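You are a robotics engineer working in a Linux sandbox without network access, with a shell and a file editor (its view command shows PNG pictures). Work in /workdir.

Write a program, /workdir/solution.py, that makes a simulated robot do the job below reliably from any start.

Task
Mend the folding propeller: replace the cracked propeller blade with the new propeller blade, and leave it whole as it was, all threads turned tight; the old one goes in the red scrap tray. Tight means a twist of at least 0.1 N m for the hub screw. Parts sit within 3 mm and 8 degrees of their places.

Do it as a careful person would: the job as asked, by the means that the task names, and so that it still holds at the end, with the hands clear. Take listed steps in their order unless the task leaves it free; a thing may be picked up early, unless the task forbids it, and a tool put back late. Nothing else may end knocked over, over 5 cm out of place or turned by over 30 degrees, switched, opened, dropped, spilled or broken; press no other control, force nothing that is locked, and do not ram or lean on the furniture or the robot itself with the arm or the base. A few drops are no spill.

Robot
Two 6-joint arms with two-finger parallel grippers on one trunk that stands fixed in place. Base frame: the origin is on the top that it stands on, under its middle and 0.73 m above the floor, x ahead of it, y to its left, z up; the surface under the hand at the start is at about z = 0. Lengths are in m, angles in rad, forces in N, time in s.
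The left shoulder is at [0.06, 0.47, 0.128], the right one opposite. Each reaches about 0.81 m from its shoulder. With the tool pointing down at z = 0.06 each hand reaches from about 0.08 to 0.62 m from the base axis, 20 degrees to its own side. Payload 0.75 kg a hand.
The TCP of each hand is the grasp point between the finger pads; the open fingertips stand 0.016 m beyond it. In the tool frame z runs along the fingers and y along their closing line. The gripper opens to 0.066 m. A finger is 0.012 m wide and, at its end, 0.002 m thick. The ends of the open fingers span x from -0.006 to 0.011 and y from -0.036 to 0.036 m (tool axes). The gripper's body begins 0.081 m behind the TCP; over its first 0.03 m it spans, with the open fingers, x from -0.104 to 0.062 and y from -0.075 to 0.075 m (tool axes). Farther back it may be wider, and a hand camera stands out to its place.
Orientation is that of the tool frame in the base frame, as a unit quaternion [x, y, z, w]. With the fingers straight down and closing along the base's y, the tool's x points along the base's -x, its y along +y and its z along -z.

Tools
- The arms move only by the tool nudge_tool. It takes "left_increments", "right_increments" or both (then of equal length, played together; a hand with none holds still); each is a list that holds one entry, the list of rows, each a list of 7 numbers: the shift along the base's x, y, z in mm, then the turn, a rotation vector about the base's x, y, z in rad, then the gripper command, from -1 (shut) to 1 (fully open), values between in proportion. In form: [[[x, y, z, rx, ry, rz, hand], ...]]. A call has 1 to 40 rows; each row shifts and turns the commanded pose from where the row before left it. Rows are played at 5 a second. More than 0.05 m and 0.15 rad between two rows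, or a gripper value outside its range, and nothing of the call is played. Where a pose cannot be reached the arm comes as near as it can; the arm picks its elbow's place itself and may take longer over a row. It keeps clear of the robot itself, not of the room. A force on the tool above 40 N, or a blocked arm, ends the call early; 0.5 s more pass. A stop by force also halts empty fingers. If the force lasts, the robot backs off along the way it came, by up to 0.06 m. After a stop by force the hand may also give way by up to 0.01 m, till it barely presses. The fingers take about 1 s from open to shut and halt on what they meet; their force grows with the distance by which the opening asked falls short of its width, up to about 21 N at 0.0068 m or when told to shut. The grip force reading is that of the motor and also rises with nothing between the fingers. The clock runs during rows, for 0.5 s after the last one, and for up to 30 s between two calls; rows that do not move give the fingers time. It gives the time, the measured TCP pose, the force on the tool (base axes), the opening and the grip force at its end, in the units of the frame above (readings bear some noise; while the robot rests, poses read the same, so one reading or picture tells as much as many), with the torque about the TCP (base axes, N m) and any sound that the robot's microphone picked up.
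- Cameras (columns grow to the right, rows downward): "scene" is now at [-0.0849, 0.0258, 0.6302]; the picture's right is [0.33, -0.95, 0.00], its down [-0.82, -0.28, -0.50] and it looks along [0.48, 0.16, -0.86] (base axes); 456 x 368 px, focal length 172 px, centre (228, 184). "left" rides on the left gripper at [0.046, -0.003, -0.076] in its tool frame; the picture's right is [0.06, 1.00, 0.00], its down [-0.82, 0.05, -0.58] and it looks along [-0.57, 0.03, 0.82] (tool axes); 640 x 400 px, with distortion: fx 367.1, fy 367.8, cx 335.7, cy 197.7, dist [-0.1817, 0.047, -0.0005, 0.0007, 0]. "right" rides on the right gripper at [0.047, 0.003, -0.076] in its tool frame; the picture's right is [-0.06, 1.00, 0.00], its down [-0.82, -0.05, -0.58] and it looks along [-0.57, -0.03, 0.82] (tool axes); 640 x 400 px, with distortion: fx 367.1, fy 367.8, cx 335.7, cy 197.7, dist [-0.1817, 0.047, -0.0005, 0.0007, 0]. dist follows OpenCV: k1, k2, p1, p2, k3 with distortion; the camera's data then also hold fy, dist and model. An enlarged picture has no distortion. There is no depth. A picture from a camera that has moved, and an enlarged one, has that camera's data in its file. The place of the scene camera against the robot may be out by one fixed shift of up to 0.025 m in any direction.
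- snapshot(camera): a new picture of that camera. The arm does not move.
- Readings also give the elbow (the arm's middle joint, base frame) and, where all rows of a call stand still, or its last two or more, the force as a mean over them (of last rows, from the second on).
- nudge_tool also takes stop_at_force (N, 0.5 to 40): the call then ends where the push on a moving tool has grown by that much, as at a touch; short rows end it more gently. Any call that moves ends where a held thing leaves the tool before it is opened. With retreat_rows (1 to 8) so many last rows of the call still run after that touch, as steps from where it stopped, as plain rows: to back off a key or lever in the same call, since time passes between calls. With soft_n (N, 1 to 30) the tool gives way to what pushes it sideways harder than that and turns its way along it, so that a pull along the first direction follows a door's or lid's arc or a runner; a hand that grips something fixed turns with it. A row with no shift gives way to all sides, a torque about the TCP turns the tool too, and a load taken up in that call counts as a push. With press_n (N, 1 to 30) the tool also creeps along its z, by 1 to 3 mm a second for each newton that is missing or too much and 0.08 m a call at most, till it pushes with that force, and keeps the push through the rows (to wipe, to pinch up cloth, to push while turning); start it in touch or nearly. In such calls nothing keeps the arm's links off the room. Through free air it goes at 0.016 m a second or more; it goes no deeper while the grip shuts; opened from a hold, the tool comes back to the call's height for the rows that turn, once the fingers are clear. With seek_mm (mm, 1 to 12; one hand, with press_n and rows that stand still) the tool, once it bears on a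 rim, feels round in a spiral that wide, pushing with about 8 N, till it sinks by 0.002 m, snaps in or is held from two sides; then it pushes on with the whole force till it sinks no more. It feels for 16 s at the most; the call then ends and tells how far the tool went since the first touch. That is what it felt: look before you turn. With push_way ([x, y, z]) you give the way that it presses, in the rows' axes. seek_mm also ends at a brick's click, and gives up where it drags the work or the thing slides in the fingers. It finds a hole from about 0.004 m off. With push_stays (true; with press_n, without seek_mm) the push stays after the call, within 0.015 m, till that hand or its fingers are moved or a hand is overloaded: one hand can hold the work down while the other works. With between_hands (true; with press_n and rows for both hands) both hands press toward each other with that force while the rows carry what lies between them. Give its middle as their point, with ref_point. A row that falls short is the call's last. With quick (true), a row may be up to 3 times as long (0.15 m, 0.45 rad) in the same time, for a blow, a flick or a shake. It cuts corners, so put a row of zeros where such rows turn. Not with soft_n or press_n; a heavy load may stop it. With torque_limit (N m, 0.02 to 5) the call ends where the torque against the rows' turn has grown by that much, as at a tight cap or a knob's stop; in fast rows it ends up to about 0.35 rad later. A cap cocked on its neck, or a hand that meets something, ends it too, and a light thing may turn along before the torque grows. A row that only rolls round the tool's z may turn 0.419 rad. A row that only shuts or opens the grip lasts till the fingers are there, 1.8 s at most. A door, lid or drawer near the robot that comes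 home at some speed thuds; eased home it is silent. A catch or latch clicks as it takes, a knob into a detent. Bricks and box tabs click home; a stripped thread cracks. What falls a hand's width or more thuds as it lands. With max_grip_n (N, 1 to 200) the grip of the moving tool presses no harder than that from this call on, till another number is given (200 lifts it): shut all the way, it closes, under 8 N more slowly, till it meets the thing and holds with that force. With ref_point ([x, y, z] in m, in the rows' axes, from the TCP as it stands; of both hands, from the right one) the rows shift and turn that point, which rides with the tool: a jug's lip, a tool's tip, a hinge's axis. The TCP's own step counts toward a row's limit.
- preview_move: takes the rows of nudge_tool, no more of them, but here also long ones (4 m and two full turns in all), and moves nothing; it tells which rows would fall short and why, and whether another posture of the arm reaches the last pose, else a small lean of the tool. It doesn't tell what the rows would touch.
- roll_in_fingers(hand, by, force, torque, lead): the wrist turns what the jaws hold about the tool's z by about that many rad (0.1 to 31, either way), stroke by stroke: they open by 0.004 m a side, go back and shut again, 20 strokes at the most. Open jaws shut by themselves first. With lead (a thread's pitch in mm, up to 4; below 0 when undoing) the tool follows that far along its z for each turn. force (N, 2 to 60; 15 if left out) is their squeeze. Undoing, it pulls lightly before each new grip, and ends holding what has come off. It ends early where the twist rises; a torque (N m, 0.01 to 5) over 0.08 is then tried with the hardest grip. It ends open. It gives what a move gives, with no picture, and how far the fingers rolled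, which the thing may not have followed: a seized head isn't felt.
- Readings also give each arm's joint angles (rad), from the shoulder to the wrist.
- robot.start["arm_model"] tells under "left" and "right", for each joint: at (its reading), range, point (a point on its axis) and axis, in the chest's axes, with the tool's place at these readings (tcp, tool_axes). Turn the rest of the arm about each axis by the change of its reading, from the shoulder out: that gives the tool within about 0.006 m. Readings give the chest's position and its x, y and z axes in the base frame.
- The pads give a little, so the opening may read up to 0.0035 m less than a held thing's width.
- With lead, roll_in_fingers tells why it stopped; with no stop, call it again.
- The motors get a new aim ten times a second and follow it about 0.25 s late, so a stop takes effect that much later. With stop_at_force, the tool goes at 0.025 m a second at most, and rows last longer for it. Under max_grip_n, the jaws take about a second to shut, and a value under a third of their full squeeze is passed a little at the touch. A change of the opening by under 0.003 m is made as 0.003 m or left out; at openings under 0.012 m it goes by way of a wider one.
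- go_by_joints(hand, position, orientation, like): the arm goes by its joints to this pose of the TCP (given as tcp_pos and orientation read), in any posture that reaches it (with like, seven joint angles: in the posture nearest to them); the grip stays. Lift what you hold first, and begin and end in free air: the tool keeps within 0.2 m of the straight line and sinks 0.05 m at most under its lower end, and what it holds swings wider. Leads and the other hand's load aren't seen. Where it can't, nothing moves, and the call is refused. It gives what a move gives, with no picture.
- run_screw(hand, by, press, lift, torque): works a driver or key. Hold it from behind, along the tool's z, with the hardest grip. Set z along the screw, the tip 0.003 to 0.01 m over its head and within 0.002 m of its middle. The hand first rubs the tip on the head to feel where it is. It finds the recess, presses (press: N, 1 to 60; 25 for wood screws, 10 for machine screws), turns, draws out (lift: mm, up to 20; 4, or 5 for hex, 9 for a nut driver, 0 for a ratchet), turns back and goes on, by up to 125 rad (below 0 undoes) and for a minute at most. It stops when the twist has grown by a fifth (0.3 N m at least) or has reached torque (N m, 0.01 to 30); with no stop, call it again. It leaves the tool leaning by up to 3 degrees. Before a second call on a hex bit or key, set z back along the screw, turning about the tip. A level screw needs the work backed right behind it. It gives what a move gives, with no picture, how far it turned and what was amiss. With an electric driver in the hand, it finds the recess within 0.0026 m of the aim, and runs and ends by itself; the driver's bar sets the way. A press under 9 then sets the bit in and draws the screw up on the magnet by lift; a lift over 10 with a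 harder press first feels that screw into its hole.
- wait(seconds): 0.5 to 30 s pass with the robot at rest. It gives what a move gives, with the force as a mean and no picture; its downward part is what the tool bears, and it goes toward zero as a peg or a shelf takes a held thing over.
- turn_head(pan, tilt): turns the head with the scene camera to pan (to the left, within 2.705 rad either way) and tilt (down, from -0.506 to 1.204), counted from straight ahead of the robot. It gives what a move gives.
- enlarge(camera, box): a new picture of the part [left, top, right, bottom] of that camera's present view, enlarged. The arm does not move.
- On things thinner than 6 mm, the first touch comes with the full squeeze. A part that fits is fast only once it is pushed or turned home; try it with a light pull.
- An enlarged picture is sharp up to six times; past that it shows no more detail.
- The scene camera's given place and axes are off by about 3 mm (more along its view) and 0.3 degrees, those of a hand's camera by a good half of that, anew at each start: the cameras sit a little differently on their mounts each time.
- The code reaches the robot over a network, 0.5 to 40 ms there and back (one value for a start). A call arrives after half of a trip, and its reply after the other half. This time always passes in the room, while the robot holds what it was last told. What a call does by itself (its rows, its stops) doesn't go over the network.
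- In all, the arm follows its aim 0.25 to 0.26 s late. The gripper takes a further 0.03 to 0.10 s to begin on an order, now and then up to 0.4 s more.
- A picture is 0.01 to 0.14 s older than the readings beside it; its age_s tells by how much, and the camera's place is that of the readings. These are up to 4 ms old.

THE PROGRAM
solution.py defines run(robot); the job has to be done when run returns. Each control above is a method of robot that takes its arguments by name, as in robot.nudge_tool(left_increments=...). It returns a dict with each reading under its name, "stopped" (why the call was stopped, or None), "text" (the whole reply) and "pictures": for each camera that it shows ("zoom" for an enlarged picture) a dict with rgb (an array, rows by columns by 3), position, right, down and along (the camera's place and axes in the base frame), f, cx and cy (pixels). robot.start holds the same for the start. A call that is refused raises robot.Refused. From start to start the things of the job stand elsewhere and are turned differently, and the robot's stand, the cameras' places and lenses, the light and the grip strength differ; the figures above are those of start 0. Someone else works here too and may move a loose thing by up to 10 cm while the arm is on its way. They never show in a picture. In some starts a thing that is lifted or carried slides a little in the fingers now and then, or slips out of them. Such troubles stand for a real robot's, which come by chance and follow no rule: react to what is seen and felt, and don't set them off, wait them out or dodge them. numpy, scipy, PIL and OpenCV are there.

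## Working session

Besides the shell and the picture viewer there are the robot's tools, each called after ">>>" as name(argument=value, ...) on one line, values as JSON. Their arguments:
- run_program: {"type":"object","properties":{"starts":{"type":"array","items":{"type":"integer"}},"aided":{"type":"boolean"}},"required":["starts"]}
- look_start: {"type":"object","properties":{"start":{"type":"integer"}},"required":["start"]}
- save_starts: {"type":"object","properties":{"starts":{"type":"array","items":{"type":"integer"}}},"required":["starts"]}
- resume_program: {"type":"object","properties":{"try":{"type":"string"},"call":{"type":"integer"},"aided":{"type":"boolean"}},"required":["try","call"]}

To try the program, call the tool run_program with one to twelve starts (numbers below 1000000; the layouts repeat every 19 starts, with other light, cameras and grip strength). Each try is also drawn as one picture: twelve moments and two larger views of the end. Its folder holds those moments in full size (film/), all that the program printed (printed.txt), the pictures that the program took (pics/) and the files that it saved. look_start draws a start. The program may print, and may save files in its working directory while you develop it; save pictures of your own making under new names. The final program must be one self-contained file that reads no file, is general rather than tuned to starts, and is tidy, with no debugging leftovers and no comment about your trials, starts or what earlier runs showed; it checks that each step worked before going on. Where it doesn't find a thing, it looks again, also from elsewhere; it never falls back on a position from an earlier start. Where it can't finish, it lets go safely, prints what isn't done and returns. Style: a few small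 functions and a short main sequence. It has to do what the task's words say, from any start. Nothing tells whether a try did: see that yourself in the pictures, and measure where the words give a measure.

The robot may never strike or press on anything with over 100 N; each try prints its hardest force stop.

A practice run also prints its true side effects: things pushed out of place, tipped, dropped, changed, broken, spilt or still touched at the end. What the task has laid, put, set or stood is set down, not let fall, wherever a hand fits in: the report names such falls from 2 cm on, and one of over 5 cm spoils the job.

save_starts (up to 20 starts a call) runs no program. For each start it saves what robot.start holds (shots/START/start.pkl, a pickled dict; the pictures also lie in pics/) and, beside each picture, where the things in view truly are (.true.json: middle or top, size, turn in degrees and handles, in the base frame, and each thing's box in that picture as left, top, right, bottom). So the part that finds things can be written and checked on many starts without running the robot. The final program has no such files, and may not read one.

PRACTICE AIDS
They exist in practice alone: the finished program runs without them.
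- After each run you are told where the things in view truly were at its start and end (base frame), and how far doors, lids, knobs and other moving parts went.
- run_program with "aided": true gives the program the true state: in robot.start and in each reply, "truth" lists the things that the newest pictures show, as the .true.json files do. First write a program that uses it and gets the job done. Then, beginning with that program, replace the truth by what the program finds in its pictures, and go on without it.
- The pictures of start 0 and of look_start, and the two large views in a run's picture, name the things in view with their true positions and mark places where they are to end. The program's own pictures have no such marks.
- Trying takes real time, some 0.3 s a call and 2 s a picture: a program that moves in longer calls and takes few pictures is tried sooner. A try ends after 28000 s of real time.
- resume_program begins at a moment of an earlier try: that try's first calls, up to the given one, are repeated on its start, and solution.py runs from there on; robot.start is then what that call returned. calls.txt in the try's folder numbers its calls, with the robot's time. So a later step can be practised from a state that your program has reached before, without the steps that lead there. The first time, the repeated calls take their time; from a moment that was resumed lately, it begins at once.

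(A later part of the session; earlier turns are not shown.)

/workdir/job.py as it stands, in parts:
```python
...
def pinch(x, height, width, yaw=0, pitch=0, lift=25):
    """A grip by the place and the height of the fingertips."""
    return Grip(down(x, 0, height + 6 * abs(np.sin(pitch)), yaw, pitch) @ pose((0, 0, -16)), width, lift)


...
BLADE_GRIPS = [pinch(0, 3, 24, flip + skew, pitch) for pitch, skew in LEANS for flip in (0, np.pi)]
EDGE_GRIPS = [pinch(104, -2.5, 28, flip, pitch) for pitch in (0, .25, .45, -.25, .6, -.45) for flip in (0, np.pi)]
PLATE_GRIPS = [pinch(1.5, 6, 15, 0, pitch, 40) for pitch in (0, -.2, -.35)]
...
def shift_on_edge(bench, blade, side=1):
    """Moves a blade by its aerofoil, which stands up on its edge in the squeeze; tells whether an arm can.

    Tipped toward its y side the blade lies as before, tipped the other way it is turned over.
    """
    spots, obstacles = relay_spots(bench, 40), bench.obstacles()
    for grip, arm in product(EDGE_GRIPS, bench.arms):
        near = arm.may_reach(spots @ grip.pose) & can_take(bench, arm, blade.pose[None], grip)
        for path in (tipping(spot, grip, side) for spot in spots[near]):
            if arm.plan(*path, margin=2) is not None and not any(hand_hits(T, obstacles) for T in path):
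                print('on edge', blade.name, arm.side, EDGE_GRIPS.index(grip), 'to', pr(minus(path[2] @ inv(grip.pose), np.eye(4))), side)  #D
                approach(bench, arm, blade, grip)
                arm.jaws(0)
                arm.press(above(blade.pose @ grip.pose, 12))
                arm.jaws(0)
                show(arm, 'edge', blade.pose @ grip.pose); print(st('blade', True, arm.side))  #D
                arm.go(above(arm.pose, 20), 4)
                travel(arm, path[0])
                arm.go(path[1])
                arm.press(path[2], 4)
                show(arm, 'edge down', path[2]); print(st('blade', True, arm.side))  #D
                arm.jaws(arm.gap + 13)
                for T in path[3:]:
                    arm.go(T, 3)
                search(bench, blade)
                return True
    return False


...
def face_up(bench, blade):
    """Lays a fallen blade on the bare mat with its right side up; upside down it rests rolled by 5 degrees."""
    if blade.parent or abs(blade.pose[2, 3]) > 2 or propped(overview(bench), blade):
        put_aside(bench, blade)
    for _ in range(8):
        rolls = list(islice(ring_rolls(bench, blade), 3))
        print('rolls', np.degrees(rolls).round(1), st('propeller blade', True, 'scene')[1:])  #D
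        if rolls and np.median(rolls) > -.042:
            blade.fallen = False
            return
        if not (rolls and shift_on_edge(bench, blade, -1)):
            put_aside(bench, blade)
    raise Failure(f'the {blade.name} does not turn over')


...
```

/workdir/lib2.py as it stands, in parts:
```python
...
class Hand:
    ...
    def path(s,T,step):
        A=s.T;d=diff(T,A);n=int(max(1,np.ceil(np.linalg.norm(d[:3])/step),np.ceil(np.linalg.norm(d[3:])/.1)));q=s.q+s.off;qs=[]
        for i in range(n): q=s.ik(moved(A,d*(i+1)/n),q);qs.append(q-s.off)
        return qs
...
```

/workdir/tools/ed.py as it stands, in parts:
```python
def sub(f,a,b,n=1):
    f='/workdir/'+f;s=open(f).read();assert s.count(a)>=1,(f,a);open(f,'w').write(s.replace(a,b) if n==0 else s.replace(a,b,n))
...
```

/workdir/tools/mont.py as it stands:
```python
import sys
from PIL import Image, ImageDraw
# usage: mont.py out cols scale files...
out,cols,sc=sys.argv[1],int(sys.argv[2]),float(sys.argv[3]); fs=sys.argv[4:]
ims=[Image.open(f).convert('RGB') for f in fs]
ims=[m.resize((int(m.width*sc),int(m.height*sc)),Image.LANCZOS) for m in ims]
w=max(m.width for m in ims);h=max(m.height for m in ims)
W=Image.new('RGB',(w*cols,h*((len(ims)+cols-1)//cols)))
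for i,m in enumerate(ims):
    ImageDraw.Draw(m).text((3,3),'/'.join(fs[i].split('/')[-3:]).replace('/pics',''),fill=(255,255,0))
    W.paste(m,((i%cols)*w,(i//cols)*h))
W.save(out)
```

```bash
cd /workdir; cat e.py; echo ------; cat e_drop.py; echo -----; cat dev.py; cat lg; cat mk; cat fin
```

```text
def tilt_of(t):
    for cam in('scene','right','left'):
        for a in truths(RB[0],cam):
            if a['name']=='propeller blade' and norm(np.array(a['centre'])*1e3-middle_of(t))<45: return a['tilt']
    return -1
def main(robot):
    global EDGE_GRIPS
    robot=Spy(robot);b=Bench(robot);t=b.new;persist(b,survey,b.jig);persist(b,remove_cap,b.cap);G0=EDGE_GRIPS
    V=[(x,h) for x in(60,82,125) for h in(-2.5,)]+[(104,-.5),(104,-2.5)];k0=int(abs(robot.start['left_tcp_pos'][0])*1e4)
    try:
        for k in range(9):
            was=tilt_of(t);x,h=(104,-2.5) if was<90 else V[k0%5];k0+=was>90
            EDGE_GRIPS=[pinch(x,h,33 if x<100 else 28,flip,pitch) for pitch in (0,.25,.45,-.25,.6,-.45) for flip in (0,np.pi)]
            r=[0]
            def f(b,t): r[0]=shift_on_edge(b,t,-1) or put_aside(b,t)
            persist(b,f,t);print('FLIP',x,h,r[0],was,tilt_of(t))
            if k%3==1: list(islice(ring_rolls(b,t),3))
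    except Failure as f: print('FAILED',f)
    park(*b.arms)
------
def full(name,near=None):
    out=[]
    for cam in ('scene','right','left'):
        for a in RB[0].snapshot(camera=cam).get('truth',[]):
            if a['name']==name and 'centre' in a:
                q=(*np.round(np.array(a['centre'])*1e3).astype(int).tolist(),int(a['yaw']),a['tilt'],*np.round(np.array(a['foot_top_z'])*1e3).astype(int).tolist())
                if not(name=='propeller blade' and q[2]==67 and q[4]==0 and q[3]>80 and q[3]<100) and q not in out: out.append(q)
        if out and name!='hub screw': break
    return out
_fit2=fit
B=[None]
def fit(view,body,outlines=None,least=.4):
    ok=_fit2(view,body,outlines,least)
    if B[0] and body is B[0].new and view.eye.parent and LOUD[0]:
        tr=[(a['centre'],a['yaw'],a['tilt']) for a in TR[0] if a['name']=='propeller blade' and norm(np.array(a['centre'])*1e3-apply(body.pose,BLADE_MIDDLE))<45]
        v=pack(view);v['image']=cv2.imencode('.png',v['image'])[1];v['clear']=cv2.imencode('.png',v['clear'])[1];ND[0]+=1
        pickle.dump(dict(view=v,pose=body.pose,truth=tr,held=body.parent in B[0].arms,ok=ok,grip=body.grip and body.grip.pose),open('f%03d.pkl'%ND[0],'wb'))
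    return ok
def drop(b,t,rng,name):
    arm=b.right
    if t.outlines is BLADE: bring_to(b,t,[(arm,RING_GRIP)]);take(b,arm,t,RING_GRIP)
    else: fetch(b,t)
    hand=lambda h:above(b.jig.pose@t.seat,h)@inv(t.local);low=dict(cap=12,plate=30).get(t.name.split()[-1],12)
    travel(arm,hand(low+25));arm.go(hand(low+25));examine(b,t);arm.go(hand(low),5);u=rng.uniform();top=SAFE_Z-hand(0)[2,3]
    if u<.45: qs=arm.line(hand(rng.uniform(low+4,top)),rng.choice([4,20]));qs=[arm.q]*2+qs
    else:
        rise(arm);T=overhead((flat(235,0,0,rng.choice([-2.3,1.57,-1.57,3.1])) if t.outlines is BLADE else flat(420,-300,0,yaw_of(t.pose)))@t.grip.pose);q=arm.plan(T,margin=.3)
        if q is None: q=arm.plan(overhead(flat(235,-50,0,-1.57)@t.grip.pose),margin=.3)
        n=int(max(8,np.abs(q-arm.q).max()/.09));qs=[]
        for between in np.linspace(arm.q,q,n+1)[1:int(n*rng.uniform(0,.8))+3]:
            there=arm.forward(between+arm.offset)[0];qs.append(arm.solve(above(there,SAFE_Z-there[2,3]),between))
    arm.send([q+arm.sag for q in qs],[0]*(len(qs)-2)+[t.grip.width+6]*2);arm.take(b.robot.wait(seconds=1.5))
    LAST[0]=full(name);print('DROP',name,'u%.2f'%u,(t.pose-b.jig.pose)[:3,3].round(),LAST[0],full('hub screw') if t is b.plate else '');arm.jaws(0)
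def main(robot):
    robot=Spy(robot);b=Bench(robot);B[0]=b;now=lambda:robot.wait(seconds=.5)['time_s']
    for _,step,part in STEPS[:3]: stage(b,step.__name__);persist(b,step,getattr(b,part))
    rng=np.random.default_rng(int(abs(robot.start['left_tcp_pos'][0])*1e4))
    for t,name,last,step in ((b.old,'cracked propeller blade',4,scrap),(b.new,'propeller blade',4,fit_blade),(b.cap,'spinner cap',1,put_aside),(b.plate,'hub plate',1,None)):
        stage(b,t.name.replace(' ','_'))
        try:
            for k in range(last):
                if t.outlines is BLADE and now()>(1150 if t is b.old else 1750): break
                persist(b,lambda b,t:drop(b,t,rng,name),t,3);recover(b,t)
                print('FOUND',apply(t.pose,BLADE_MIDDLE if t.outlines is BLADE else (0,0,0)).round(),'yaw %.0f slope %.0f'%(np.degrees(yaw_of(t.pose)),np.degrees(np.arcsin(t.pose[2,0]))),'t%.0f'%now())
            if step: persist(b,step,t,3);print('DONE',full(name))
        except (Failure,robot.Refused) as f:
            print('FAILED',f,full(name));park(*b.arms)
            for a in b.arms: a.jaws(66)
            if t.parent in b.arms: t.put(t.pose,np.zeros(6))
            if t is b.old: t.put(flat(900,900),np.zeros(6))
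-----

import pickle, sys
np.set_printoptions(precision=3,suppress=True,linewidth=170)
NS=[0];LOUD=[1]
def pr(d): return str(np.round(np.r_[d[:3],np.degrees(d[3:])],1))
def save(v,outlines=(),name='o',pts=None):
    im=np.clip(v.image,0,255).astype(np.uint8).copy();im[v.clear==0]=im[v.clear==0]//2+np.uint8([60,0,60])
    for V,ch in outlines:
        for u in v.outline(V)[1]: cv2.circle(im,tuple(int(a*16) for a in u),8,(255,255,0),-1,cv2.LINE_AA,4)
    if pts is not None:
        for u in v.project(np.atleast_2d(pts)): cv2.circle(im,tuple(int(a*16) for a in u),24,(255,0,255),-1,cv2.LINE_AA,4)
    NS[0]+=1;cv2.imwrite('v%03d_%s.png'%(NS[0],name.replace(' ','_')),im[:,:,::-1])
_fit=fit
def fit(view,body,outlines=None,least=.4):
    A=inv(view.eye.pose)@body.pose;B=body.pose;ok=_fit(view,body,outlines,least);ol=placed(body,outlines or body.outlines);n=m=0;px=max(.6,.25*view.focal[0]/norm(ol[0][0].mean(0)-view.eye.pose[:3,3]))
    for h,c in ol:
        _,u,nn=view.outline(h);o,g=view.edges(c,u,nn,2+px);n+=len(u);m+=int((g&(abs(o)<.4+px)).sum())
    if LOUD[0]:
        save(view,ol,body.name);print('  fit%d'%NS[0],body.name,ok,m,n,'rel',pr(minus(inv(view.eye.pose)@body.pose,A)),'at',pr(minus(body.pose,np.eye(4))))
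    return ok
def show(a,tag='',T=None):
    r=a.reply;print(tag,a.side[0],'t%.0f'%r['time_s'],pr(minus(a.pose,down(0,0,0) if T is None else T)),'F',np.array(r[a.side+'_wrist_force']),'gap %.1f'%a.gap,(r['stopped'] or '')[:90],r.get('heard') or '')
def truths(robot,cam='scene'): return robot.snapshot(camera=cam).get('truth',[])
def truth(robot,*names,cam='scene'):
    for t in truths(robot,cam):
        if any(n in t['name'] for n in names): print('   T',t['name'],t.get('centre'),'yaw',t['yaw'],'tilt',t.get('tilt'),t.get('foot_top_z'))
class _P(pickle.Pickler):
    def persistent_id(s,o):
        if hasattr(o,'Refused') and not isinstance(o,type): return 'robot'
        if isinstance(o,type) and o.__name__ in globals() and globals()[o.__name__] is o and o.__module__ not in sys.modules: return o.__name__
        if isinstance(o,type) and o.__name__ in ('Belief','Body','View','Head','Arm','Bench','Grip','Screw'): return o.__name__
def keep(obj,name='state'): _P(open(name+'.pkl','wb')).dump(obj)
def restore(robot,f):
    u=pickle.Unpickler(open('/workdir/runs/'+f,'rb'))
    class U(pickle.Unpickler):
        def persistent_load(s,k): return robot if k=='robot' else globals()[k]
    return U(open('/workdir/runs/'+f,'rb')).load()
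_take=Arm.take
def _t(s,r):
    if r.get('stopped') or r.get('heard'): print('  !!',s.side,'t%.1f'%r['time_s'],(r.get('stopped') or '')[:110],r.get('heard') or '')
    return _take(s,r)
Arm.take=_t

import builtins
_log=open('log.txt','w') if __name__!='solution' and 'OFF' not in globals() else None
def print(*a,**k):
    builtins.print(*a,**k,file=_log or sys.stdout,flush=True)
    if _log and str(a[0]).startswith(('Trying','Stopped','The hands')): builtins.print(*a)

TR=[[]];TRUE=[''];RB=[None];ND=[0]
class Spy:
    def __init__(s,r): s.r=r;s.Refused=r.Refused;s.start=r.start;RB[0]=s
    def __getattr__(s,k):
        f=getattr(s.r,k)
        def g(**a):
            r=f(**a)
            if k in('snapshot','enlarge'): TR[0]=r.get('truth',[])
            return r
        return g
def st(name='hub screw',snap=False,cam='right'):
    if snap and 'truth' in RB[0].start: RB[0].snapshot(camera=cam)
    return [(*np.round(np.array(a['centre'])*1e3).astype(int).tolist(),int(a['yaw']),a['tilt']) for a in TR[0] if name in a['name'] and 'centre' in a and not any(w in a['name'] for w in('lens','gimbal','block','driver'))]
def report(b):
    if 'truth' in RB[0].start:
        st(snap=True,cam='scene');print('  TRUTH',*[(n,st(n)) for n in('cracked','blade','hub plate','hub screw','spinner','red scrap')])
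def stage(b,name):
    print('=====',name,b.robot.wait(seconds=.5)['time_s']);keep(b,name);report(b)
def again(robot,f,side='right',opening=None):
    b=restore(robot,f)
    for a in b.arms:
        a.take(robot.start);a.lost=True;a.aim=a.q+a.sag
    if opening is not None: getattr(b,side).opening=opening
    return b
class Eye:
    def __init__(s,T): s.pose=T
def dump(b,view,x,best,wave):
    p=apply(b.plate.pose,(x,0,0));t=[a for a in st() if abs(a[1]-p[1])<15]
    TRUE[0]='T z%d %d e%.0f'%(t[0][2]-73,t[0][3],(np.degrees(np.angle(wave)/4)-t[0][3]+45)%90-45) if t else ''
    TRUE[0]+=' y%.1f w%.2f'%(best[1],abs(wave)/120)
    ND[0]+=1
    if ND[0]%6==1:
        v=dict(view.__dict__);v['eye']=view.eye.pose;v.pop('channels',0);v.pop('colours',0);v['image']=np.clip(v['image'],0,255).astype(np.uint8)
        pickle.dump(dict(view=v,plate=b.plate.pose,x=x,truth=t,best=best),open('d%03d.pkl'%ND[0],'wb'))
def resume(robot,folder,name):
    robot=Spy(robot);b=restore(robot,folder+'/'+name+'.pkl');relink(b);todo=STEPS[[s[1].__name__ for s in STEPS].index(name):]
    for _,step,part in todo:
        stage(b,step.__name__);persist(b,step,getattr(b,part))
    let_go(b);stage(b,'end')
def relink(b):
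    b.new.outlines=b.old.outlines=BLADE;b.cap.grips=CAP_GRIPS;b.plate.grips=PLATE_GRIPS;b.new.grips=b.old.grips=BLADE_GRIPS
    for t in b.parts:
        if t.grip: t.grip=([g for g in t.grips if np.allclose(g.pose,t.grip.pose)]+t.grips)[0]
def pack(view):
    v=dict(view.__dict__);v['eye']=view.eye.pose;v.pop('channels',0);v.pop('colours',0);v['image']=np.clip(v['image'],0,255).astype(np.uint8);return v
def unpack(d):
    v=View.__new__(View);v.__dict__.update(d);v.eye=Eye(d['eye']);v.image=d['image'].astype(np.float32);return v
LAST=[None]
def dump_views(b,t,views):
    if 'OFF' in globals(): return
    ND[0]+=1;pickle.dump(dict(views=[pack(v) for v in views],pose=t.pose,name=t.name,jig=b.jig.pose,truth=LAST[0]),open('m%03d.pkl'%ND[0],'wb'))
import traceback
_run=run
def run(robot):
    try: (globals().get('main') or _run)(robot)
    except Exception as e:
        print(traceback.format_exc());builtins.print('CRASH',repr(e)[:150])
def on_block():
    st(snap=True);p,k=st('hub plate'),st('screw block' and 'screw block') or [(*np.round(np.array(a['centre'])*1e3).tolist(),a['yaw']) for a in TR[0] if a['name']=='screw block']
    if p and k: return np.abs(apply(inv(flat(*k[0][:2],0,np.radians(k[0][3]))),(*p[0][:2],0))[:2]).round(1)
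def dump_side(v,t,ang,roll,seen):
    tr=[(a['centre'],a['yaw'],a['tilt']) for a in TR[0] if a['name']=='propeller blade' and norm(np.array(a['centre'])*1e3-middle_of(t))<45]
    v=pack(v);v['image']=cv2.imencode('.png',v['image'])[1];v['clear']=cv2.imencode('.png',v['clear'])[1];ND[0]+=1
    pickle.dump(dict(view=v,pose=t.pose,truth=tr,ang=ang),open('s%03d.pkl'%ND[0],'wb'));print('SIDE',ang,bool(seen),'%.1f'%np.degrees(roll),[a[2] for a in tr])
#!/bin/bash
# lg RUN START [pattern]
grep -v '^  fit.*True' /workdir/runs/$1_start$2/log.txt | grep -E "${3:-.}" | tr -s ' ' | cut -c1-${W:-150}
#!/bin/bash
cd /workdir; touch job.py; cat core.py models.py job.py dev.py e.py > solution.py
#!/bin/bash
cd /workdir; cat core.py models.py job.py | grep -v '  #D$' > solution.py
```

```bash
cd /workdir; for s in 20 22 24 27 29 32 35 37; do echo "== $s"; W=170 ./lg 103 $s '^(FLIP|edge [lr]|FAILED|Trying|  !!|CRASH)'; done
```

```text
== 20
 !! right t52.5 pop
edge l t92 [-0.8 -4.7 20.5 -0.9 -0.2 -0.2] F [ 0.3 -3.8 9.3] gap 4.8 
FLIP 104 -2.5 True 0 174
edge r t144 [ 2.5 8.4 21.2 2.1 -0.7 0.2] F [ 3.2 9.8 10. ] gap 4.8 
FLIP 82 -2.5 True 174 0
edge l t210 [ 5.2 -8.1 21.7 -1.9 -0.9 1. ] F [ 5.9 -10. 8.7] gap 3.1 
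FLIP 104 -2.5 True 0 174
edge l t259 [ 1.2 -1. 9.5 -0.1 -0.1 0.1] F [ 6. -16.9 -1.4] gap 22.8 
FLIP 125 -2.5 True 174 174
edge l t299 [-0.1 -1.2 16.2 -0. -0.2 0.7] F [ 0.3 -3.2 6.8] gap 2.7 
FLIP 104 -0.5 True 174 0
edge l t372 [-2.1 -1.2 20.1 -0.2 0.4 0.2] F [-4. 14.9 4.9] gap 2.9 
FLIP 104 -2.5 True 0 174
edge l t410 [ 0.5 -1.6 10.9 -0.1 -0. 0. ] F [ 3. -7.4 -0.4] gap 27.4 
FLIP 104 -2.5 True 174 174
 !! right t455.8 stopped in row 1 (right hand): the force on the tool passed its limit at 40 N (the readings are from after the 
edge r t458 [ 1.5 1.7 13.9 0.5 -0.1 -0.2] F [ 1.6 4.3 11.1] gap 7.7 
 !! right t476.2 stopped in row 7 (right hand): the force on the tool passed its limit at 40 N (the readings are from after the 
FLIP 60 -2.5 True 174 0
edge r t538 [-0.4 2. 16.8 0.7 -0.5 0.3] F [-2.5 -2. 10.7] gap 6.6 
FLIP 104 -2.5 True 0 174
== 22
 !! right t53.7 pop
edge l t93 [ 1.3 -1.6 13.2 -0.3 -0.3 0.1] F [ 0.6 -1. -1.7] gap 0.0 
FLIP 104 -2.5 True 0 0
edge l t138 [-2. -2.4 17.9 -0.7 0. -0.4] F [-3.1 -0.4 12. ] gap 3.6 
FLIP 104 -2.5 True 0 174
edge l t231 [ 7.6 -3.8 22.2 -1.5 -1.1 1. ] F [ 0.3 2.4 18.4] gap 1.5 
FLIP 104 -0.5 True 174 0
edge l t278 [ 6.6 -2.4 19.1 -1.1 -0.7 1.3] F [ 4.4 1.1 14.3] gap 4.2 
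FLIP 104 -2.5 True 0 174
edge l t318 [ 0.8 -0.4 12.6 -0.2 0.1 0.1] F [ 0.7 0. -0.2] gap 0.0 
FLIP 104 -2.5 True 174 174
edge l t401 [ 4.9 -5.4 22.9 -1.7 -1.9 -1.8] F [-2.5 5.5 17.9] gap 2.4 
FLIP 60 -2.5 True 174 0
edge l t446 [ 7.8 -4.1 21.1 -1.8 -0.8 1.5] F [ 0.5 5.7 14.3] gap 2.7 
FLIP 104 -2.5 True 0 174
edge l t489 [-1.1 -3.8 17.4 -0.6 -0.1 -1.5] F [-1.8 1.6 12.7] gap 5.7 
FLIP 82 -2.5 True 174 0
FLIP 104 -2.5 None 0 0
== 24
 !! right t53.3 pop
Trying again: the new blade is not where it was
edge l t107 [ 7.6 -8.1 22.1 -2.4 -0.8 1.4] F [ 2.5 0.3 11. ] gap 2.0 
FLIP 104 -2.5 True 0 174
edge l t155 [14.1 -4.2 25.2 -2. -1. 1.2] F [ 3.4 -0.3 14. ] gap 2.0 
FLIP 82 -2.5 True 174 0
edge l t218 [11.1 -1.5 21.4 -1.7 -1.6 1.6] F [ 3.9 0.9 15.2] gap 2.0 
FLIP 104 -2.5 True 0 174
edge l t258 [ 1.7 -2. 18.6 -0.9 -0.3 0.7] F [-1.6 6.5 10.1] gap 2.2 
 !! left t263.6 stopped in row 4 (left hand): the held thing left the tool; the commanded pose is now the measured one thud
Trying again: the left arm was held up on its way: stopped in row 4 (left hand): the held thing left the tool; the commanded pose is now the measured one
 !! left t287.7 stopped in row 7 (left hand): the held thing left the tool; the commanded pose is now the measured one 
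edge l t288 [-0.3 0.8 9. 0.3 -0.2 0.2] F [0. 0.6 0.8] gap 0.0 
FLIP 125 -2.5 True 174 174
edge l t334 [ 3.6 -1.9 19.1 -0.7 -0.5 0.9] F [ 1.6 -1.8 10.4] gap 2.6 
FLIP 104 -0.5 True 174 0
edge l t413 [ 7.3 -2.3 20.4 -1. -0.7 1.3] F [ 1.7 3.9 16.1] gap 2.9 
FLIP 104 -2.5 True 0 174
edge l t455 [ 1.3 -0.7 17.8 -0.7 -0.4 0.3] F [-2.9 2.2 9.8] gap 4.0 
FLIP 104 -2.5 True 174 0
edge l t500 [ 0.4 -2.9 19.1 -0.5 -0.3 0.5] F [0.1 2.2 9.5] gap 4.6 
FLIP 104 -2.5 True 0 174
edge l t560 [ 8.9 -3.5 23.2 -1.8 -1.4 0.8] F [ 2.5 1.5 11.3] gap 2.2 
FLIP 60 -2.5 True 174 0
== 27
 !! right t52.7 pop
edge l t92 [ 4.5 -5.3 20.5 -1.5 -0.5 0.2] F [ 1.1 -0.5 6.2] gap 4.0 
FLIP 104 -2.5 True 0 174
edge l t140 [-1.1 0.6 11.1 0.1 0.2 -0.3] F [ 1.2 -3.3 -0.9] gap 31.9 
FLIP 60 -2.5 True 174 174
edge l t213 [ 4.8 1. 15.5 -0.1 -0.2 0.8] F [0.6 4.1 7.3] gap 8.7 
FLIP 82 -2.5 True 174 0
edge l t264 [ 1.7 -1.3 17.3 -0.7 -0.3 0.9] F [-0.4 2.5 9.6] gap 5.8 
FLIP 104 -2.5 True 0 174
edge l t303 [ 0.1 -2. 8.8 -0.1 0.1 -0. ] F [ 2.8 -6.8 -2.8] gap 23.0 
FLIP 125 -2.5 True 174 174
edge r t388 [ 0.3 0.9 12.9 0.2 0. 0.1] F [ 0.6 0.8 -1.1] gap 0.0 
FLIP 104 -0.5 True 174 174
 !! right t434.5 stopped in row 3 (right hand): the force on the tool passed its limit at 40 N (the readings are from after the 
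edge r t435 [-0.2 1.3 17.5 1.3 -0.4 -0.1] F [-2. -4.2 5.7] gap 5.4 
FLIP 104 -2.5 True 174 0
edge l t484 [ 4.2 -4.1 18.9 -1.3 -0.5 0.7] F [ 3.6 -6.4 3.5] gap 4.2 
FLIP 104 -2.5 True 0 174
edge l t564 [ 4.6 -3.8 20.9 -1.3 -0.6 0.4] F [ 2.7 -2.7 12.7] gap 4.6 
FLIP 60 -2.5 True 174 0
== 29
 !! right t51.1 pop
edge l t90 [10.1 -5.1 22.1 -2.2 -1.8 1.3] F [ 4.6 0.3 11.4] gap 1.5 
FLIP 104 -2.5 True 0 174
edge l t132 [0.3 0.1 9.9 0.2 0.1 0. ] F [ 2.2 -5.9 -2.3] gap 23.9 
 !! left t137.6 stopped in row 6 (left hand): the held thing left the tool; the commanded pose is now the measured one thud
Trying again: the left arm was held up on its way: stopped in row 6 (left hand): the held thing left the tool; the commanded pose is now the measured one
edge l t167 [ 1.2 -1.3 11.3 -0.1 -0.3 -0.3] F [ 2.6 -3.7 0.3] gap 0.0 
FLIP 125 -2.5 True 174 0
edge l t231 [ 5.1 -5.1 21.6 -1.7 -1.4 0.8] F [ 4.6 -11.1 9.6] gap 3.5 
FLIP 104 -2.5 True 0 174
edge r t289 [-0.5 2.6 17.4 1. -0. 0.1] F [-2.1 -2.5 4.4] gap 1.1 
 !! right t291.0 stopped in row 3 (right hand): the held thing left the tool; the commanded pose is now the measured one 
FLIP 104 -0.5 True 174 174
edge r t335 [ 0.1 -2.3 5.5 -0.9 0.3 -0.2] F [ 2.1 5.8 -2.8] gap 27.3 
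 !! right t342.5 stopped in row 3 (right hand): the held thing left the tool; the commanded pose is now the measured one thud
FLIP 104 -2.5 True 174 0
edge r t404 [-0.4 9.3 23.2 2.5 -0.5 0.8] F [ 1.4 8.3 11.2] gap 1.5 
FLIP 104 -2.5 True 0 174
edge l t452 [ 0.7 -3.3 19.3 -0.7 -0.3 0.5] F [-0.6 0.9 6.8] gap 5.7 
FLIP 60 -2.5 True 174 0
edge l t497 [ 0.9 -1.6 13.9 -0.2 -0.4 0.1] F [ 1.7 -3.5 0.3] gap 0.0 
FLIP 104 -2.5 True 0 0
edge l t565 [-0.1 -2.1 18.6 -0.6 -0.1 0.5] F [-1.3 3.3 12.2] gap 4.8 
FLIP 104 -2.5 True 0 174
== 32
 !! right t52.7 pop
edge l t90 [ 4.8 -7. 22.8 -1.7 -1.2 0.2] F [ 2.2 -3.3 11.4] gap 2.2 
FLIP 104 -2.5 True 0 174
edge l t137 [ 1.1 -1.8 12.5 -0.2 -0.2 0.3] F [ 3. -7.7 -0.9] gap 0.0 
FLIP 104 -0.5 True 174 174
edge l t207 [ 1.3 0.1 9.8 0.5 0.2 -0. ] F [ 0.5 -3.4 -2.5] gap 27.4 
FLIP 104 -2.5 True 174 174
edge l t254 [ 0.7 -1.7 18.2 -0.5 -0.2 0.1] F [-1.2 3.6 3.7] gap 6.7 
FLIP 60 -2.5 True 174 0
edge l t312 [ 5.3 -2.9 20.4 -1.3 -0.9 0.7] F [1.4 1.4 9.1] gap 4.1 
FLIP 104 -2.5 True 0 174
edge l t396 [ 2.6 0.2 20.1 -0.4 -0.3 0.8] F [-2.3 7.3 3.6] gap 5.2 
FLIP 82 -2.5 True 174 0
edge l t454 [ 6.1 0.2 18.4 -0.8 -0.7 0.9] F [-0.4 4.4 8.5] gap 4.1 
FLIP 104 -2.5 True 0 174
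edge l t496 [ 1.1 0. 11.2 0.2 0.1 -0.1] F [ 0. -1.8 -2.9] gap 22.6 
FLIP 125 -2.5 True 174 174
edge l t553 [ 2.7 -1.7 17.1 -0.5 -0.6 0.2] F [-3.2 7.5 3.1] gap 3.0 
FLIP 104 -0.5 True 174 0
== 35
 !! right t53.8 pop
edge l t94 [-1.6 -5.2 18.8 -1.2 -0.2 -0.1] F [ 3.5 -10.2 7.2] gap 3.3 
FLIP 104 -2.5 True 0 174
edge r t137 [ 1. 1.8 12.2 -0. 0. -0.2] F [ 2.7 5.9 -1.1] gap 22.4 
FLIP 125 -2.5 True 174 174
edge l t214 [ 5.1 -7.7 22.2 -2. -0.8 0.4] F [ 2.4 -5.8 6.2] gap 1.7 
FLIP 104 -0.5 True 174 0
edge l t260 [ 8.6 -7. 23.5 -1.8 -1.6 0.6] F [-0.2 5.4 8.6] gap 2.3 
FLIP 104 -2.5 True 0 174
edge l t317 [ 0.7 -4. 16.9 -0.6 -0.2 0.4] F [ 0.9 -8.3 7.4] gap 5.0 
FLIP 104 -2.5 True 174 0
edge l t400 [ 5.6 -0.8 18.8 -0.5 -0.6 1. ] F [ 1.7 0.1 13.7] gap 5.0 
FLIP 104 -2.5 True 0 174
edge l t445 [ 0.8 -2.2 17.5 -0.5 -0.2 0.1] F [ 2.4 -9.2 6.9] gap 5.0 
FLIP 60 -2.5 True 174 0
edge r t495 [-0.4 8. 22.1 1.7 -0.4 0.7] F [0.2 7.7 6.1] gap 3.0 
FLIP 104 -2.5 True 0 174
edge l t566 [ 7.1 -4.1 22.1 -2. -0.8 0.2] F [0.7 2.1 5.4] gap 3.3 
FLIP 82 -2.5 True 174 0
== 37
 !! right t53.9 pop
edge l t94 [ 2.8 -2.3 16.2 -0.6 -0.4 0.4] F [0.6 0.2 9.1] gap 7.7 
FLIP 104 -2.5 True 0 174
edge l t147 [-1.6 -1.1 16.6 -0.4 -0.2 -0.1] F [-0.9 3.4 5.7] gap 7.7 
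FLIP 60 -2.5 True 174 0
edge l t207 [ 5.6 -2. 19. -1. -0.9 0.8] F [ 1. 1.7 11.5] gap 4.3 
FLIP 104 -2.5 True 0 174
edge l t249 [-1.4 2.2 7.7 0.4 0.1 -0. ] F [ 1.3 -3.7 -1.5] gap 31.2 
FLIP 82 -2.5 True 174 174
edge l t290 [ 0.3 -1.1 14. -0.2 -0. -0.2] F [ 1.3 -2.6 0.6] gap 24.4 
FLIP 125 -2.5 True 174 174
edge l t369 [ 0.2 1.2 9.2 0.5 -0. 0. ] F [ 0.3 -0.6 -2.7] gap 0.0 
FLIP 104 -0.5 True 174 174
edge l t410 [ 1.4 -1. 13.8 -0.2 -0.1 -0.1] F [ 1. -3.6 -1.7] gap 27.4 
FLIP 104 -2.5 True 174 174
edge l t450 [ 3.5 -2.9 20.8 -1.3 -0.8 0.1] F [-0.4 2.7 10.7] gap 4.6 
FLIP 60 -2.5 True 174 0
edge l t542 [ 0.3 -0. 17.9 -0.5 -0.1 0.6] F [0.5 0.2 6.2] gap 5.7 
FLIP 104 -2.5 True 0 174
```

```bash
cd /workdir; for s in 20 22 24 27 29 32 35 37; do W=170 ./lg 103 $s '^SIDE' | awk -v s=$s '{printf "%s:%s/%s/%s%s  ", s,$2,substr($3,1,1),$4,$5} END{print ""}'; done
```

```text
20:1.57/T/-0.1[0]  20:1/T/-0.3[0]  20:2.15/T/0.2[0]  20:1.57/T/-3.1[0]  20:-1.57/T/0.1[0]  20:1/T/-0.7[0]  20:-1.57/T/-0.5[0]  20:-1/T/2.5[0]  20:2.15/T/-0.9[0]  
22:1.57/T/-4.3[174]  22:1.57/F/-2.3[174]  22:1/F/-2.3[174]  22:2.15/T/3.4[174]  22:-2.15/T/-5.3[174]  22:1/F/-2.3[174]  22:2.15/F/-2.3[174]  22:1.57/T/-0.3[0]  22:1/T/-0.3[0]  
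24:2.15/T/-0.0[0]  24:1.57/T/0.3[0]  24:1/T/0.0[0]  24:1/T/0.2[0]  24:2.15/T/-3.6[174]  
27:1.57/T/-6.7[174]  27:-1.57/T/-4.3[174]  27:1/T/-6.5[174]  27:1.57/T/-5.1[174]  27:-1.57/T/-5.2[174]  27:1/F/-2.3[174]  27:-1/T/-4.3[174]  27:1.57/T/-5.5[174]  27:1/T/-6.1[174]  27:1/T/-4.4[174]  
29:1.57/T/1.0[0]  29:1/T/0.5[0]  29:2.15/T/1.2[0]  29:1.57/T/-0.5[0]  29:-1.57/T/0.1[0]  29:-1/T/-0.6[0]  29:1.57/T/-0.6[0]  29:-1.57/T/0.4[0]  29:1/T/-0.4[0]  
32:1.57/T/-6.5[174]  32:-1/T/-3.5[174]  32:2.15/T/-7.4[174]  32:1.57/T/-8.3[174]  32:-1.57/T/-4.5[174]  32:-1/T/-4.4[174]  32:2.15/T/-4.3[174]  
35:1.57/F/-2.3[174]  35:2.15/T/-3.0[174]  35:-2.15/T/-2.2[174]  35:1.57/T/-0.3[0]  35:-1/T/0.6[0]  35:2.15/T/-0.1[0]  35:1.57/T/-3.6[174]  35:1/T/-4.3[174]  35:2.15/T/-3.2[174]  
37:1.57/T/-0.1[0]  37:2.15/T/-0.8[0]  37:1.57/T/-5.2[174]  37:1/T/-4.5[174]  37:2.15/T/-5.0[174]  37:1.57/T/-0.4[0]  37:-1.57/T/0.1[0]  37:1/T/-0.1[0]  
```

```bash
cd /workdir; cat tools/ed.py; python - <<'E'
import sys;sys.path.insert(0,'/workdir/tools')
from ed import *
f='job.py'
sub(f,"EDGE_GRIPS = [pinch(104, -2.5, 28, flip, pitch) for pitch in (0, .25, .45, -.25, .6, -.45) for flip in (0, np.pi)]",
"""EDGE_GRIPS = {side: [pinch(x, -2.5, width, flip, pitch) for pitch in (0, .25, .45, -.25, .6, -.45) for flip in (0, np.pi)]
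              for side, x, width in ((1, 104, 28), (-1, 70, 33))}""")
sub(f,"product(EDGE_GRIPS, bench.arms)","product(EDGE_GRIPS[side], bench.arms)")
sub(f,"EDGE_GRIPS.index(grip)","EDGE_GRIPS[side].index(grip)")
sub(f,"np.median(rolls) > -.042","np.median(rolls) > -.036")
E
W=200 ./lg 101 106 | tail -32; ls runs/101_start106/v*.png | tail -5
```

```text
def sub(f,a,b,n=1):
    f='/workdir/'+f;s=open(f).read();assert s.count(a)>=1,(f,a);open(f,'w').write(s.replace(a,b) if n==0 else s.replace(a,b,n))
def cut(f,a,b,new):
    f='/workdir/'+f;s=open(f).read();i=s.index(a);j=s.index(b,i) if b else len(s);open(f,'w').write(s[:i]+new+s[j:])
at l t655 [ 0.3 -0.8 -0.4 -0.1 -0.1 0.1] F [ 2.7 -7.3 -3. ] gap 35.9 
shut l t656 [-0.4 0.5 -0.4 0.3 0.1 -0. ] F [-0.7 1.7 0.3] gap 23.2 
up l t658 [ 0.1 -0.1 -1. 0. 0.1 0.2] F [ 3.2 -8.6 -1.5] gap 23.2 
in hand new blade [ 0.1 -0. -0.7 0.3 -0.2 -0.1] gap 23.2 []
set l t675 [-0.4 0.9 1.3 0.2 -0.2 -0.1] F [ 1.2 -1.4 5.9] gap 23.2 
 agree new blade [1. 1. 1. 1.]
 agree new blade [1. 1. 1. 1.]
 agree new blade [1. 1. 1. 1.]
at r t704 [ 1.1 -1.5 0.2 -0.2 0.1 -0.2] F [-2.7 -7.3 -2.8] gap 35.9 
shut r t705 [ 1.2 -1.3 0.7 -0.2 0.1 -0.2] F [ 0. -1.6 -0.5] gap 23.2 
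up r t707 [-0.2 -0.6 -1.6 -0.1 0. -0.2] F [-2. -5.4 -2.3] gap 23.2 
in hand new blade [-0.5 0. 0.3 0. -3.8 -0.2] gap 23.2 []
in [ 0.1 0.2 1.2 -0.2 0.1 -0.4] [-1.7, -3.1, -1.9] []
seated [ 0.2 0.4 -1.5 -0.2 0.1 -0.4] [-0.5, -2.3, 0.6] []
left [ 0. 0.8 -0. 0. 0. -0. ] [10.1, 12.8, 1.4] []
===== fit_plate 740.8
 agree hub plate [1. 1. 0.9 1. 1. 1. ]
 agree hub plate [1. 1. 0.93 0.93 1. 1. ]
 agree hub plate [1. 1. 1. 0.93 1. 1. ]
at r t755 [ 0.6 0.7 2.7 0.3 -0.3 0. ] F [-1.3 0.2 -1.9] gap 27.0 
shut r t756 [ 0.6 0.7 2.7 0.3 -0.3 0. ] F [-1.4 -1.2 -0.1] gap 13.5 
up r t758 [ 0.9 0.6 -1.2 -0.2 0.1 -0. ] F [ 7.5 6.4 -0.5] gap 13.5 
 !! right t760.4 stopped in row 5 (right hand): the held thing left the tool; the commanded pose is now the measured one 
Trying again: the hub plate has left the fingers
 fit69 hub plate False 42 258 rel [-0.5 -0.3 -0.3 0. -0.2 0.3] at [356.2 -50.6 72.1 0. -0. 89.6]
locate hub plate 0.54 [ 474.2 -148.6 0. 0. 0. 89.6]
locate hub plate 0.18 [ 438.2 -102.6 0. 0. 0. 89.6]
locate hub plate 0.85 [ 436.2 -122.6 0. 0. 0. 89.6]
propped
orient -16 0.35
Stopped, as the screws are no longer in the hub plate. Not done: put the hub plate back; turn the screws tight; push the spinner cap on
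===== end 795.5
runs/101_start106/v070_locate.png
runs/101_start106/v071_locate.png
runs/101_start106/v072_locate.png
runs/101_start106/v073_hub_plate.png
runs/101_start106/v074_hub_plate.png
```

```bash
cd /workdir; W=200 ./lg 101 110 | tail -22; ls runs/101_start110/v*.png | tail -5; W=160 ./lg 103 20 | grep -B6 -A3 "passed its limit" | head -40
```

```text
 s 18 -1 out 5.62 h 5.2 sh 0.97 P0 [-0.1 -0.5 0.7] [-0.5 1.2 1.6] y0.6 w0.24 L0.67 F-1
 s 18 -1 out 5.77 h 5.2 sh 0.99 P0 [-1.4 -0.3 -2.7] [-0.4 0.6 -1.9] y0.5 w0.23 L0.68 F-3
 s 18 -1 out 5.92 h 5.2 sh 0.97 P0 [ 0.3 0.9 -0.1] [-0.1 0.4 -0. ] y0.6 w0.22 L0.69 F-2
 s 18 -1 out 6.06 h 5.1 sh 0.97 P0 [-0.1 0.4 -0.2] [-0.4 0.4 0.7] y0.4 w0.23 L0.64 F-3
 s 18 -1 out 6.21 h 4.8 sh 1.02 P0 [-0.3 0.4 0.5] [0.6 0.8 0.7] y-0.1 w0.18 L0.68 F-1
 s 18 -1 out 6.36 h 4.8 sh 0.98 P0 [0.2 0.3 0.5] [0.3 1.2 0.6] y-0.2 w0.24 L0.66 F-1
locate block 0.99 [ 420.7 -132.5 0. -0. -0. -109.8]
mat end 484.0 [498, 509, 510, 519, 533, 548, 550, 554]
carry hub plate right [ 1.5 0. 22. 0. 0. 0. ] to [ 403.3 -159.9 7. 0. -0. 118.6]
at r t500 [ 0.4 -0.9 -0.5 -0.1 -0.1 0.1] F [-5.2 -6.6 -3.4] gap 26.7 
shut r t501 [-0.6 -0.7 -0.5 -0.1 0.2 0.1] F [ 0.7 1.7 -0.4] gap 13.6 
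up r t504 [-0.9 -0.7 -1.1 0.1 0.2 -0. ] F [-1.1 -1.1 -2.3] gap 13.6 
 !! right t505.9 stopped in row 3 (right hand): the held thing left the tool; the commanded pose is now the measured one 
Trying again: the hub plate has left the fingers
locate hub plate 0.60 [ 510.1 -314.6 0. 0. 0. 118.6]
locate hub plate 0.58 [ 424.1 -144.6 0. 0. 0. 118.6]
locate hub plate 0.62 [ 508.1 -314.6 0. 0. 0. 118.6]
propped
 fit38 hub plate False 29 301 rel [ 0. 0. 0. 0. -0. 0.] at [ 542.1 -317.5 21.3 1.2 -1.5 118.6]
orient -73 0.14
Stopped, as the screws are no longer in the hub plate. Not done: undo the screws and take the hub plate off; put the cracked blade in the scrap tray; set the new blade on its pin; put the hub plate ba
===== end 534.2
runs/101_start110/v034_locate.png
runs/101_start110/v035_locate.png
runs/101_start110/v036_locate.png
runs/101_start110/v037_hub_plate.png
runs/101_start110/v038_hub_plate.png
locate new blade 0.93 [ 272.1 -49.7 0. -0. -0. -164. ]
FLIP 104 -2.5 True 174 174
on edge new blade right 0 to [ 236. -160. 13. 17.1 -13.1 -74.2] -1
 agree new blade [1. 1. 1. 1.]
 agree new blade [1. 1. 1. 1.]
 agree new blade [1. 1. 1. 1.]
 !! right t455.8 stopped in row 1 (right hand): the force on the tool passed its limit at 40 N (the readings are from after the 
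edge r t458 [ 1.5 1.7 13.9 0.5 -0.1 -0.2] F [ 1.6 4.3 11.1] gap 7.7 
[(355, 46, 67, 90, 0), (201, -59, 8, -163, 161), (355, -146, 67, -90, 0)]
 !! right t476.2 stopped in row 7 (right hand): the force on the tool passed its limit at 40 N (the readings are from after the 
edge down r t476 [ 7. 3.7 16.7 1.5 -1.9 -0.2] F [-0.7 -3.3 5.2] gap 1.3 stopped in row 7 (right hand): the force on the tool passed its limit at 40 N (the readi
[(355, 46, 67, 90, 0), (273, -229, 17, -74, 101), (355, -146, 67, -90, 0)]
locate new blade 0.96 [ 223.4 -161.6 0. 0. 0. -74.6]
FLIP 60 -2.5 True 174 0
```

```bash
cd /workdir; python tools/mont.py /tmp/w/a.png 2 1 runs/101_start106/v073_hub_plate.png runs/101_start106/v074_hub_plate.png; ls runs/101_start106 | grep -v '^v\|^d' ; ls runs/101_start106/pics | tail -3
```

```text
calls.txt
end.pkl
film
film.png
fit_blade.pkl
fit_plate.pkl
log.txt
pics
printed.txt
remove_cap.pkl
remove_plate.pkl
scrap.pkl
solution.py
survey.pkl
656_zoom.png
659_zoom.json
659_zoom.png
```

View /tmp/w/a.png

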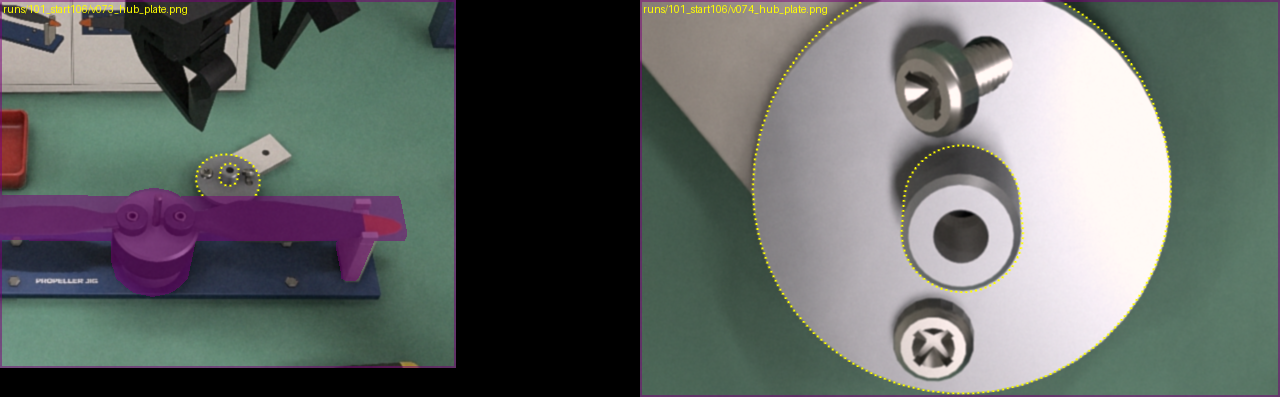

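```bash
cd /workdir; for d in runs/099_* runs/100_*; do [ -f $d/log.txt ] && grep -A30 '^DROP hub plate' $d/log.txt | grep -E '^(DROP|orient|FOUND|FAILED)' | tr -s ' ' | cut -c1-230 | sed "s/^/${d:5:3}:${d:14} /"; done; echo; grep -l 'hub plate has left\|hub plate does not\|missed the hub plate' runs/*/log.txt
```

```text
100:58 DROP hub plate u0.30 [ -1. 0. 130.] [(355, -50, 80, -90, 0, 72, 88)] [(355, -32, 79, 91, 0, 71, 86), (355, -68, 79, 80, 0, 71, 86)]
100:58 orient 0 0.77
100:58 FOUND [350. -54. 72.] yaw 89 slope 1 t1458
100:61 DROP hub plate u0.41 [ 1. -2. 108.] [(355, -150, 94, -90, 8, 81, 107)] [(354, -131, 88, 81, 10, 80, 97), (355, -167, 85, -121, 8, 77, 94)]
100:61 orient 3 0.44
100:61 FOUND [ 353. -155. 84.] yaw 91 slope 5 t1399
100:62 DROP hub plate u0.77 [ 87. -116. 129.] [(360, -109, 12, -90, 9, 0, 24)] [(360, -90, 8, 41, 14, -1, 16), (359, -126, 8, 88, 0, 0, 15)]
100:62 orient -29 0.13
100:62 FAILED the screws are no longer in the hub plate [(360, -109, 12, -90, 9, 0, 24)]
100:63 DROP hub plate u0.77 [ 88. -118. 129.] [(363, -110, 8, -87, 0, 0, 16)] [(392, -86, 4, 75, 75, -4, 13), (367, -127, 8, 81, 78, -1, 17)]
100:63 orient 85 0.13
100:63 FAILED the screws are no longer in the hub plate [(363, -110, 8, -87, 0, 0, 16)]
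100:76 DROP hub plate u0.44 [ 0. -1. 117.] [(305, -8, 99, -90, 55, 72, 125)] [(304, 2, 111, 10, 86, 104, 118), (305, -12, 79, 90, 55, 70, 88)]
100:76 FAILED the right arm cannot reach [445. -41. 155.] [(305, -8, 99, -90, 55, 72, 125)]
100:78 DROP hub plate u0.39 [ 0. -3. 121.] [(355, -50, 80, -90, 0, 72, 88)] [(355, -32, 79, 52, 0, 71, 86), (355, -68, 79, 87, 0, 71, 86)]
100:78 orient 0 0.79
100:78 FOUND [352. -48. 72.] yaw 90 slope 1 t1273
100:84 DROP hub plate u0.66 [ 72. -218. 134.] [(424, -209, 8, -91, 0, 0, 16)] [(427, -193, 7, 20, 51, -4, 17), (424, -233, 6, -1, 90, -1, 13)]
100:84 orient -37 0.12
100:84 FAILED the screws are no longer in the hub plate [(424, -209, 8, -91, 0, 0, 16)]
100:85 DROP hub plate u0.65 [ 87. -83. 131.] [(301, -82, 26, -90, 52, -9, 61)] [(385, -107, 4, 130, 75, -4, 13), (318, -100, 4, 140, 75, -4, 13)]
100:85 orient -26 0.19
100:85 FAILED the screws are no longer in the hub plate [(301, -82, 26, -90, 52, -9, 61)]
100:91 DROP hub plate u0.96 [ 89. -119. 132.] [(367, -173, 8, -86, 0, 0, 16)] [(366, -155, 8, 86, 0, 0, 15), (340, -205, 8, -145, 114, 0, 16)]
100:91 orient -87 0.18
100:91 FAILED the screws are no longer in the hub plate [(367, -173, 8, -86, 0, 0, 16)]

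runs/094_start52/log.txt
runs/099_start73/log.txt
runs/101_start106/log.txt
runs/101_start110/log.txt
```

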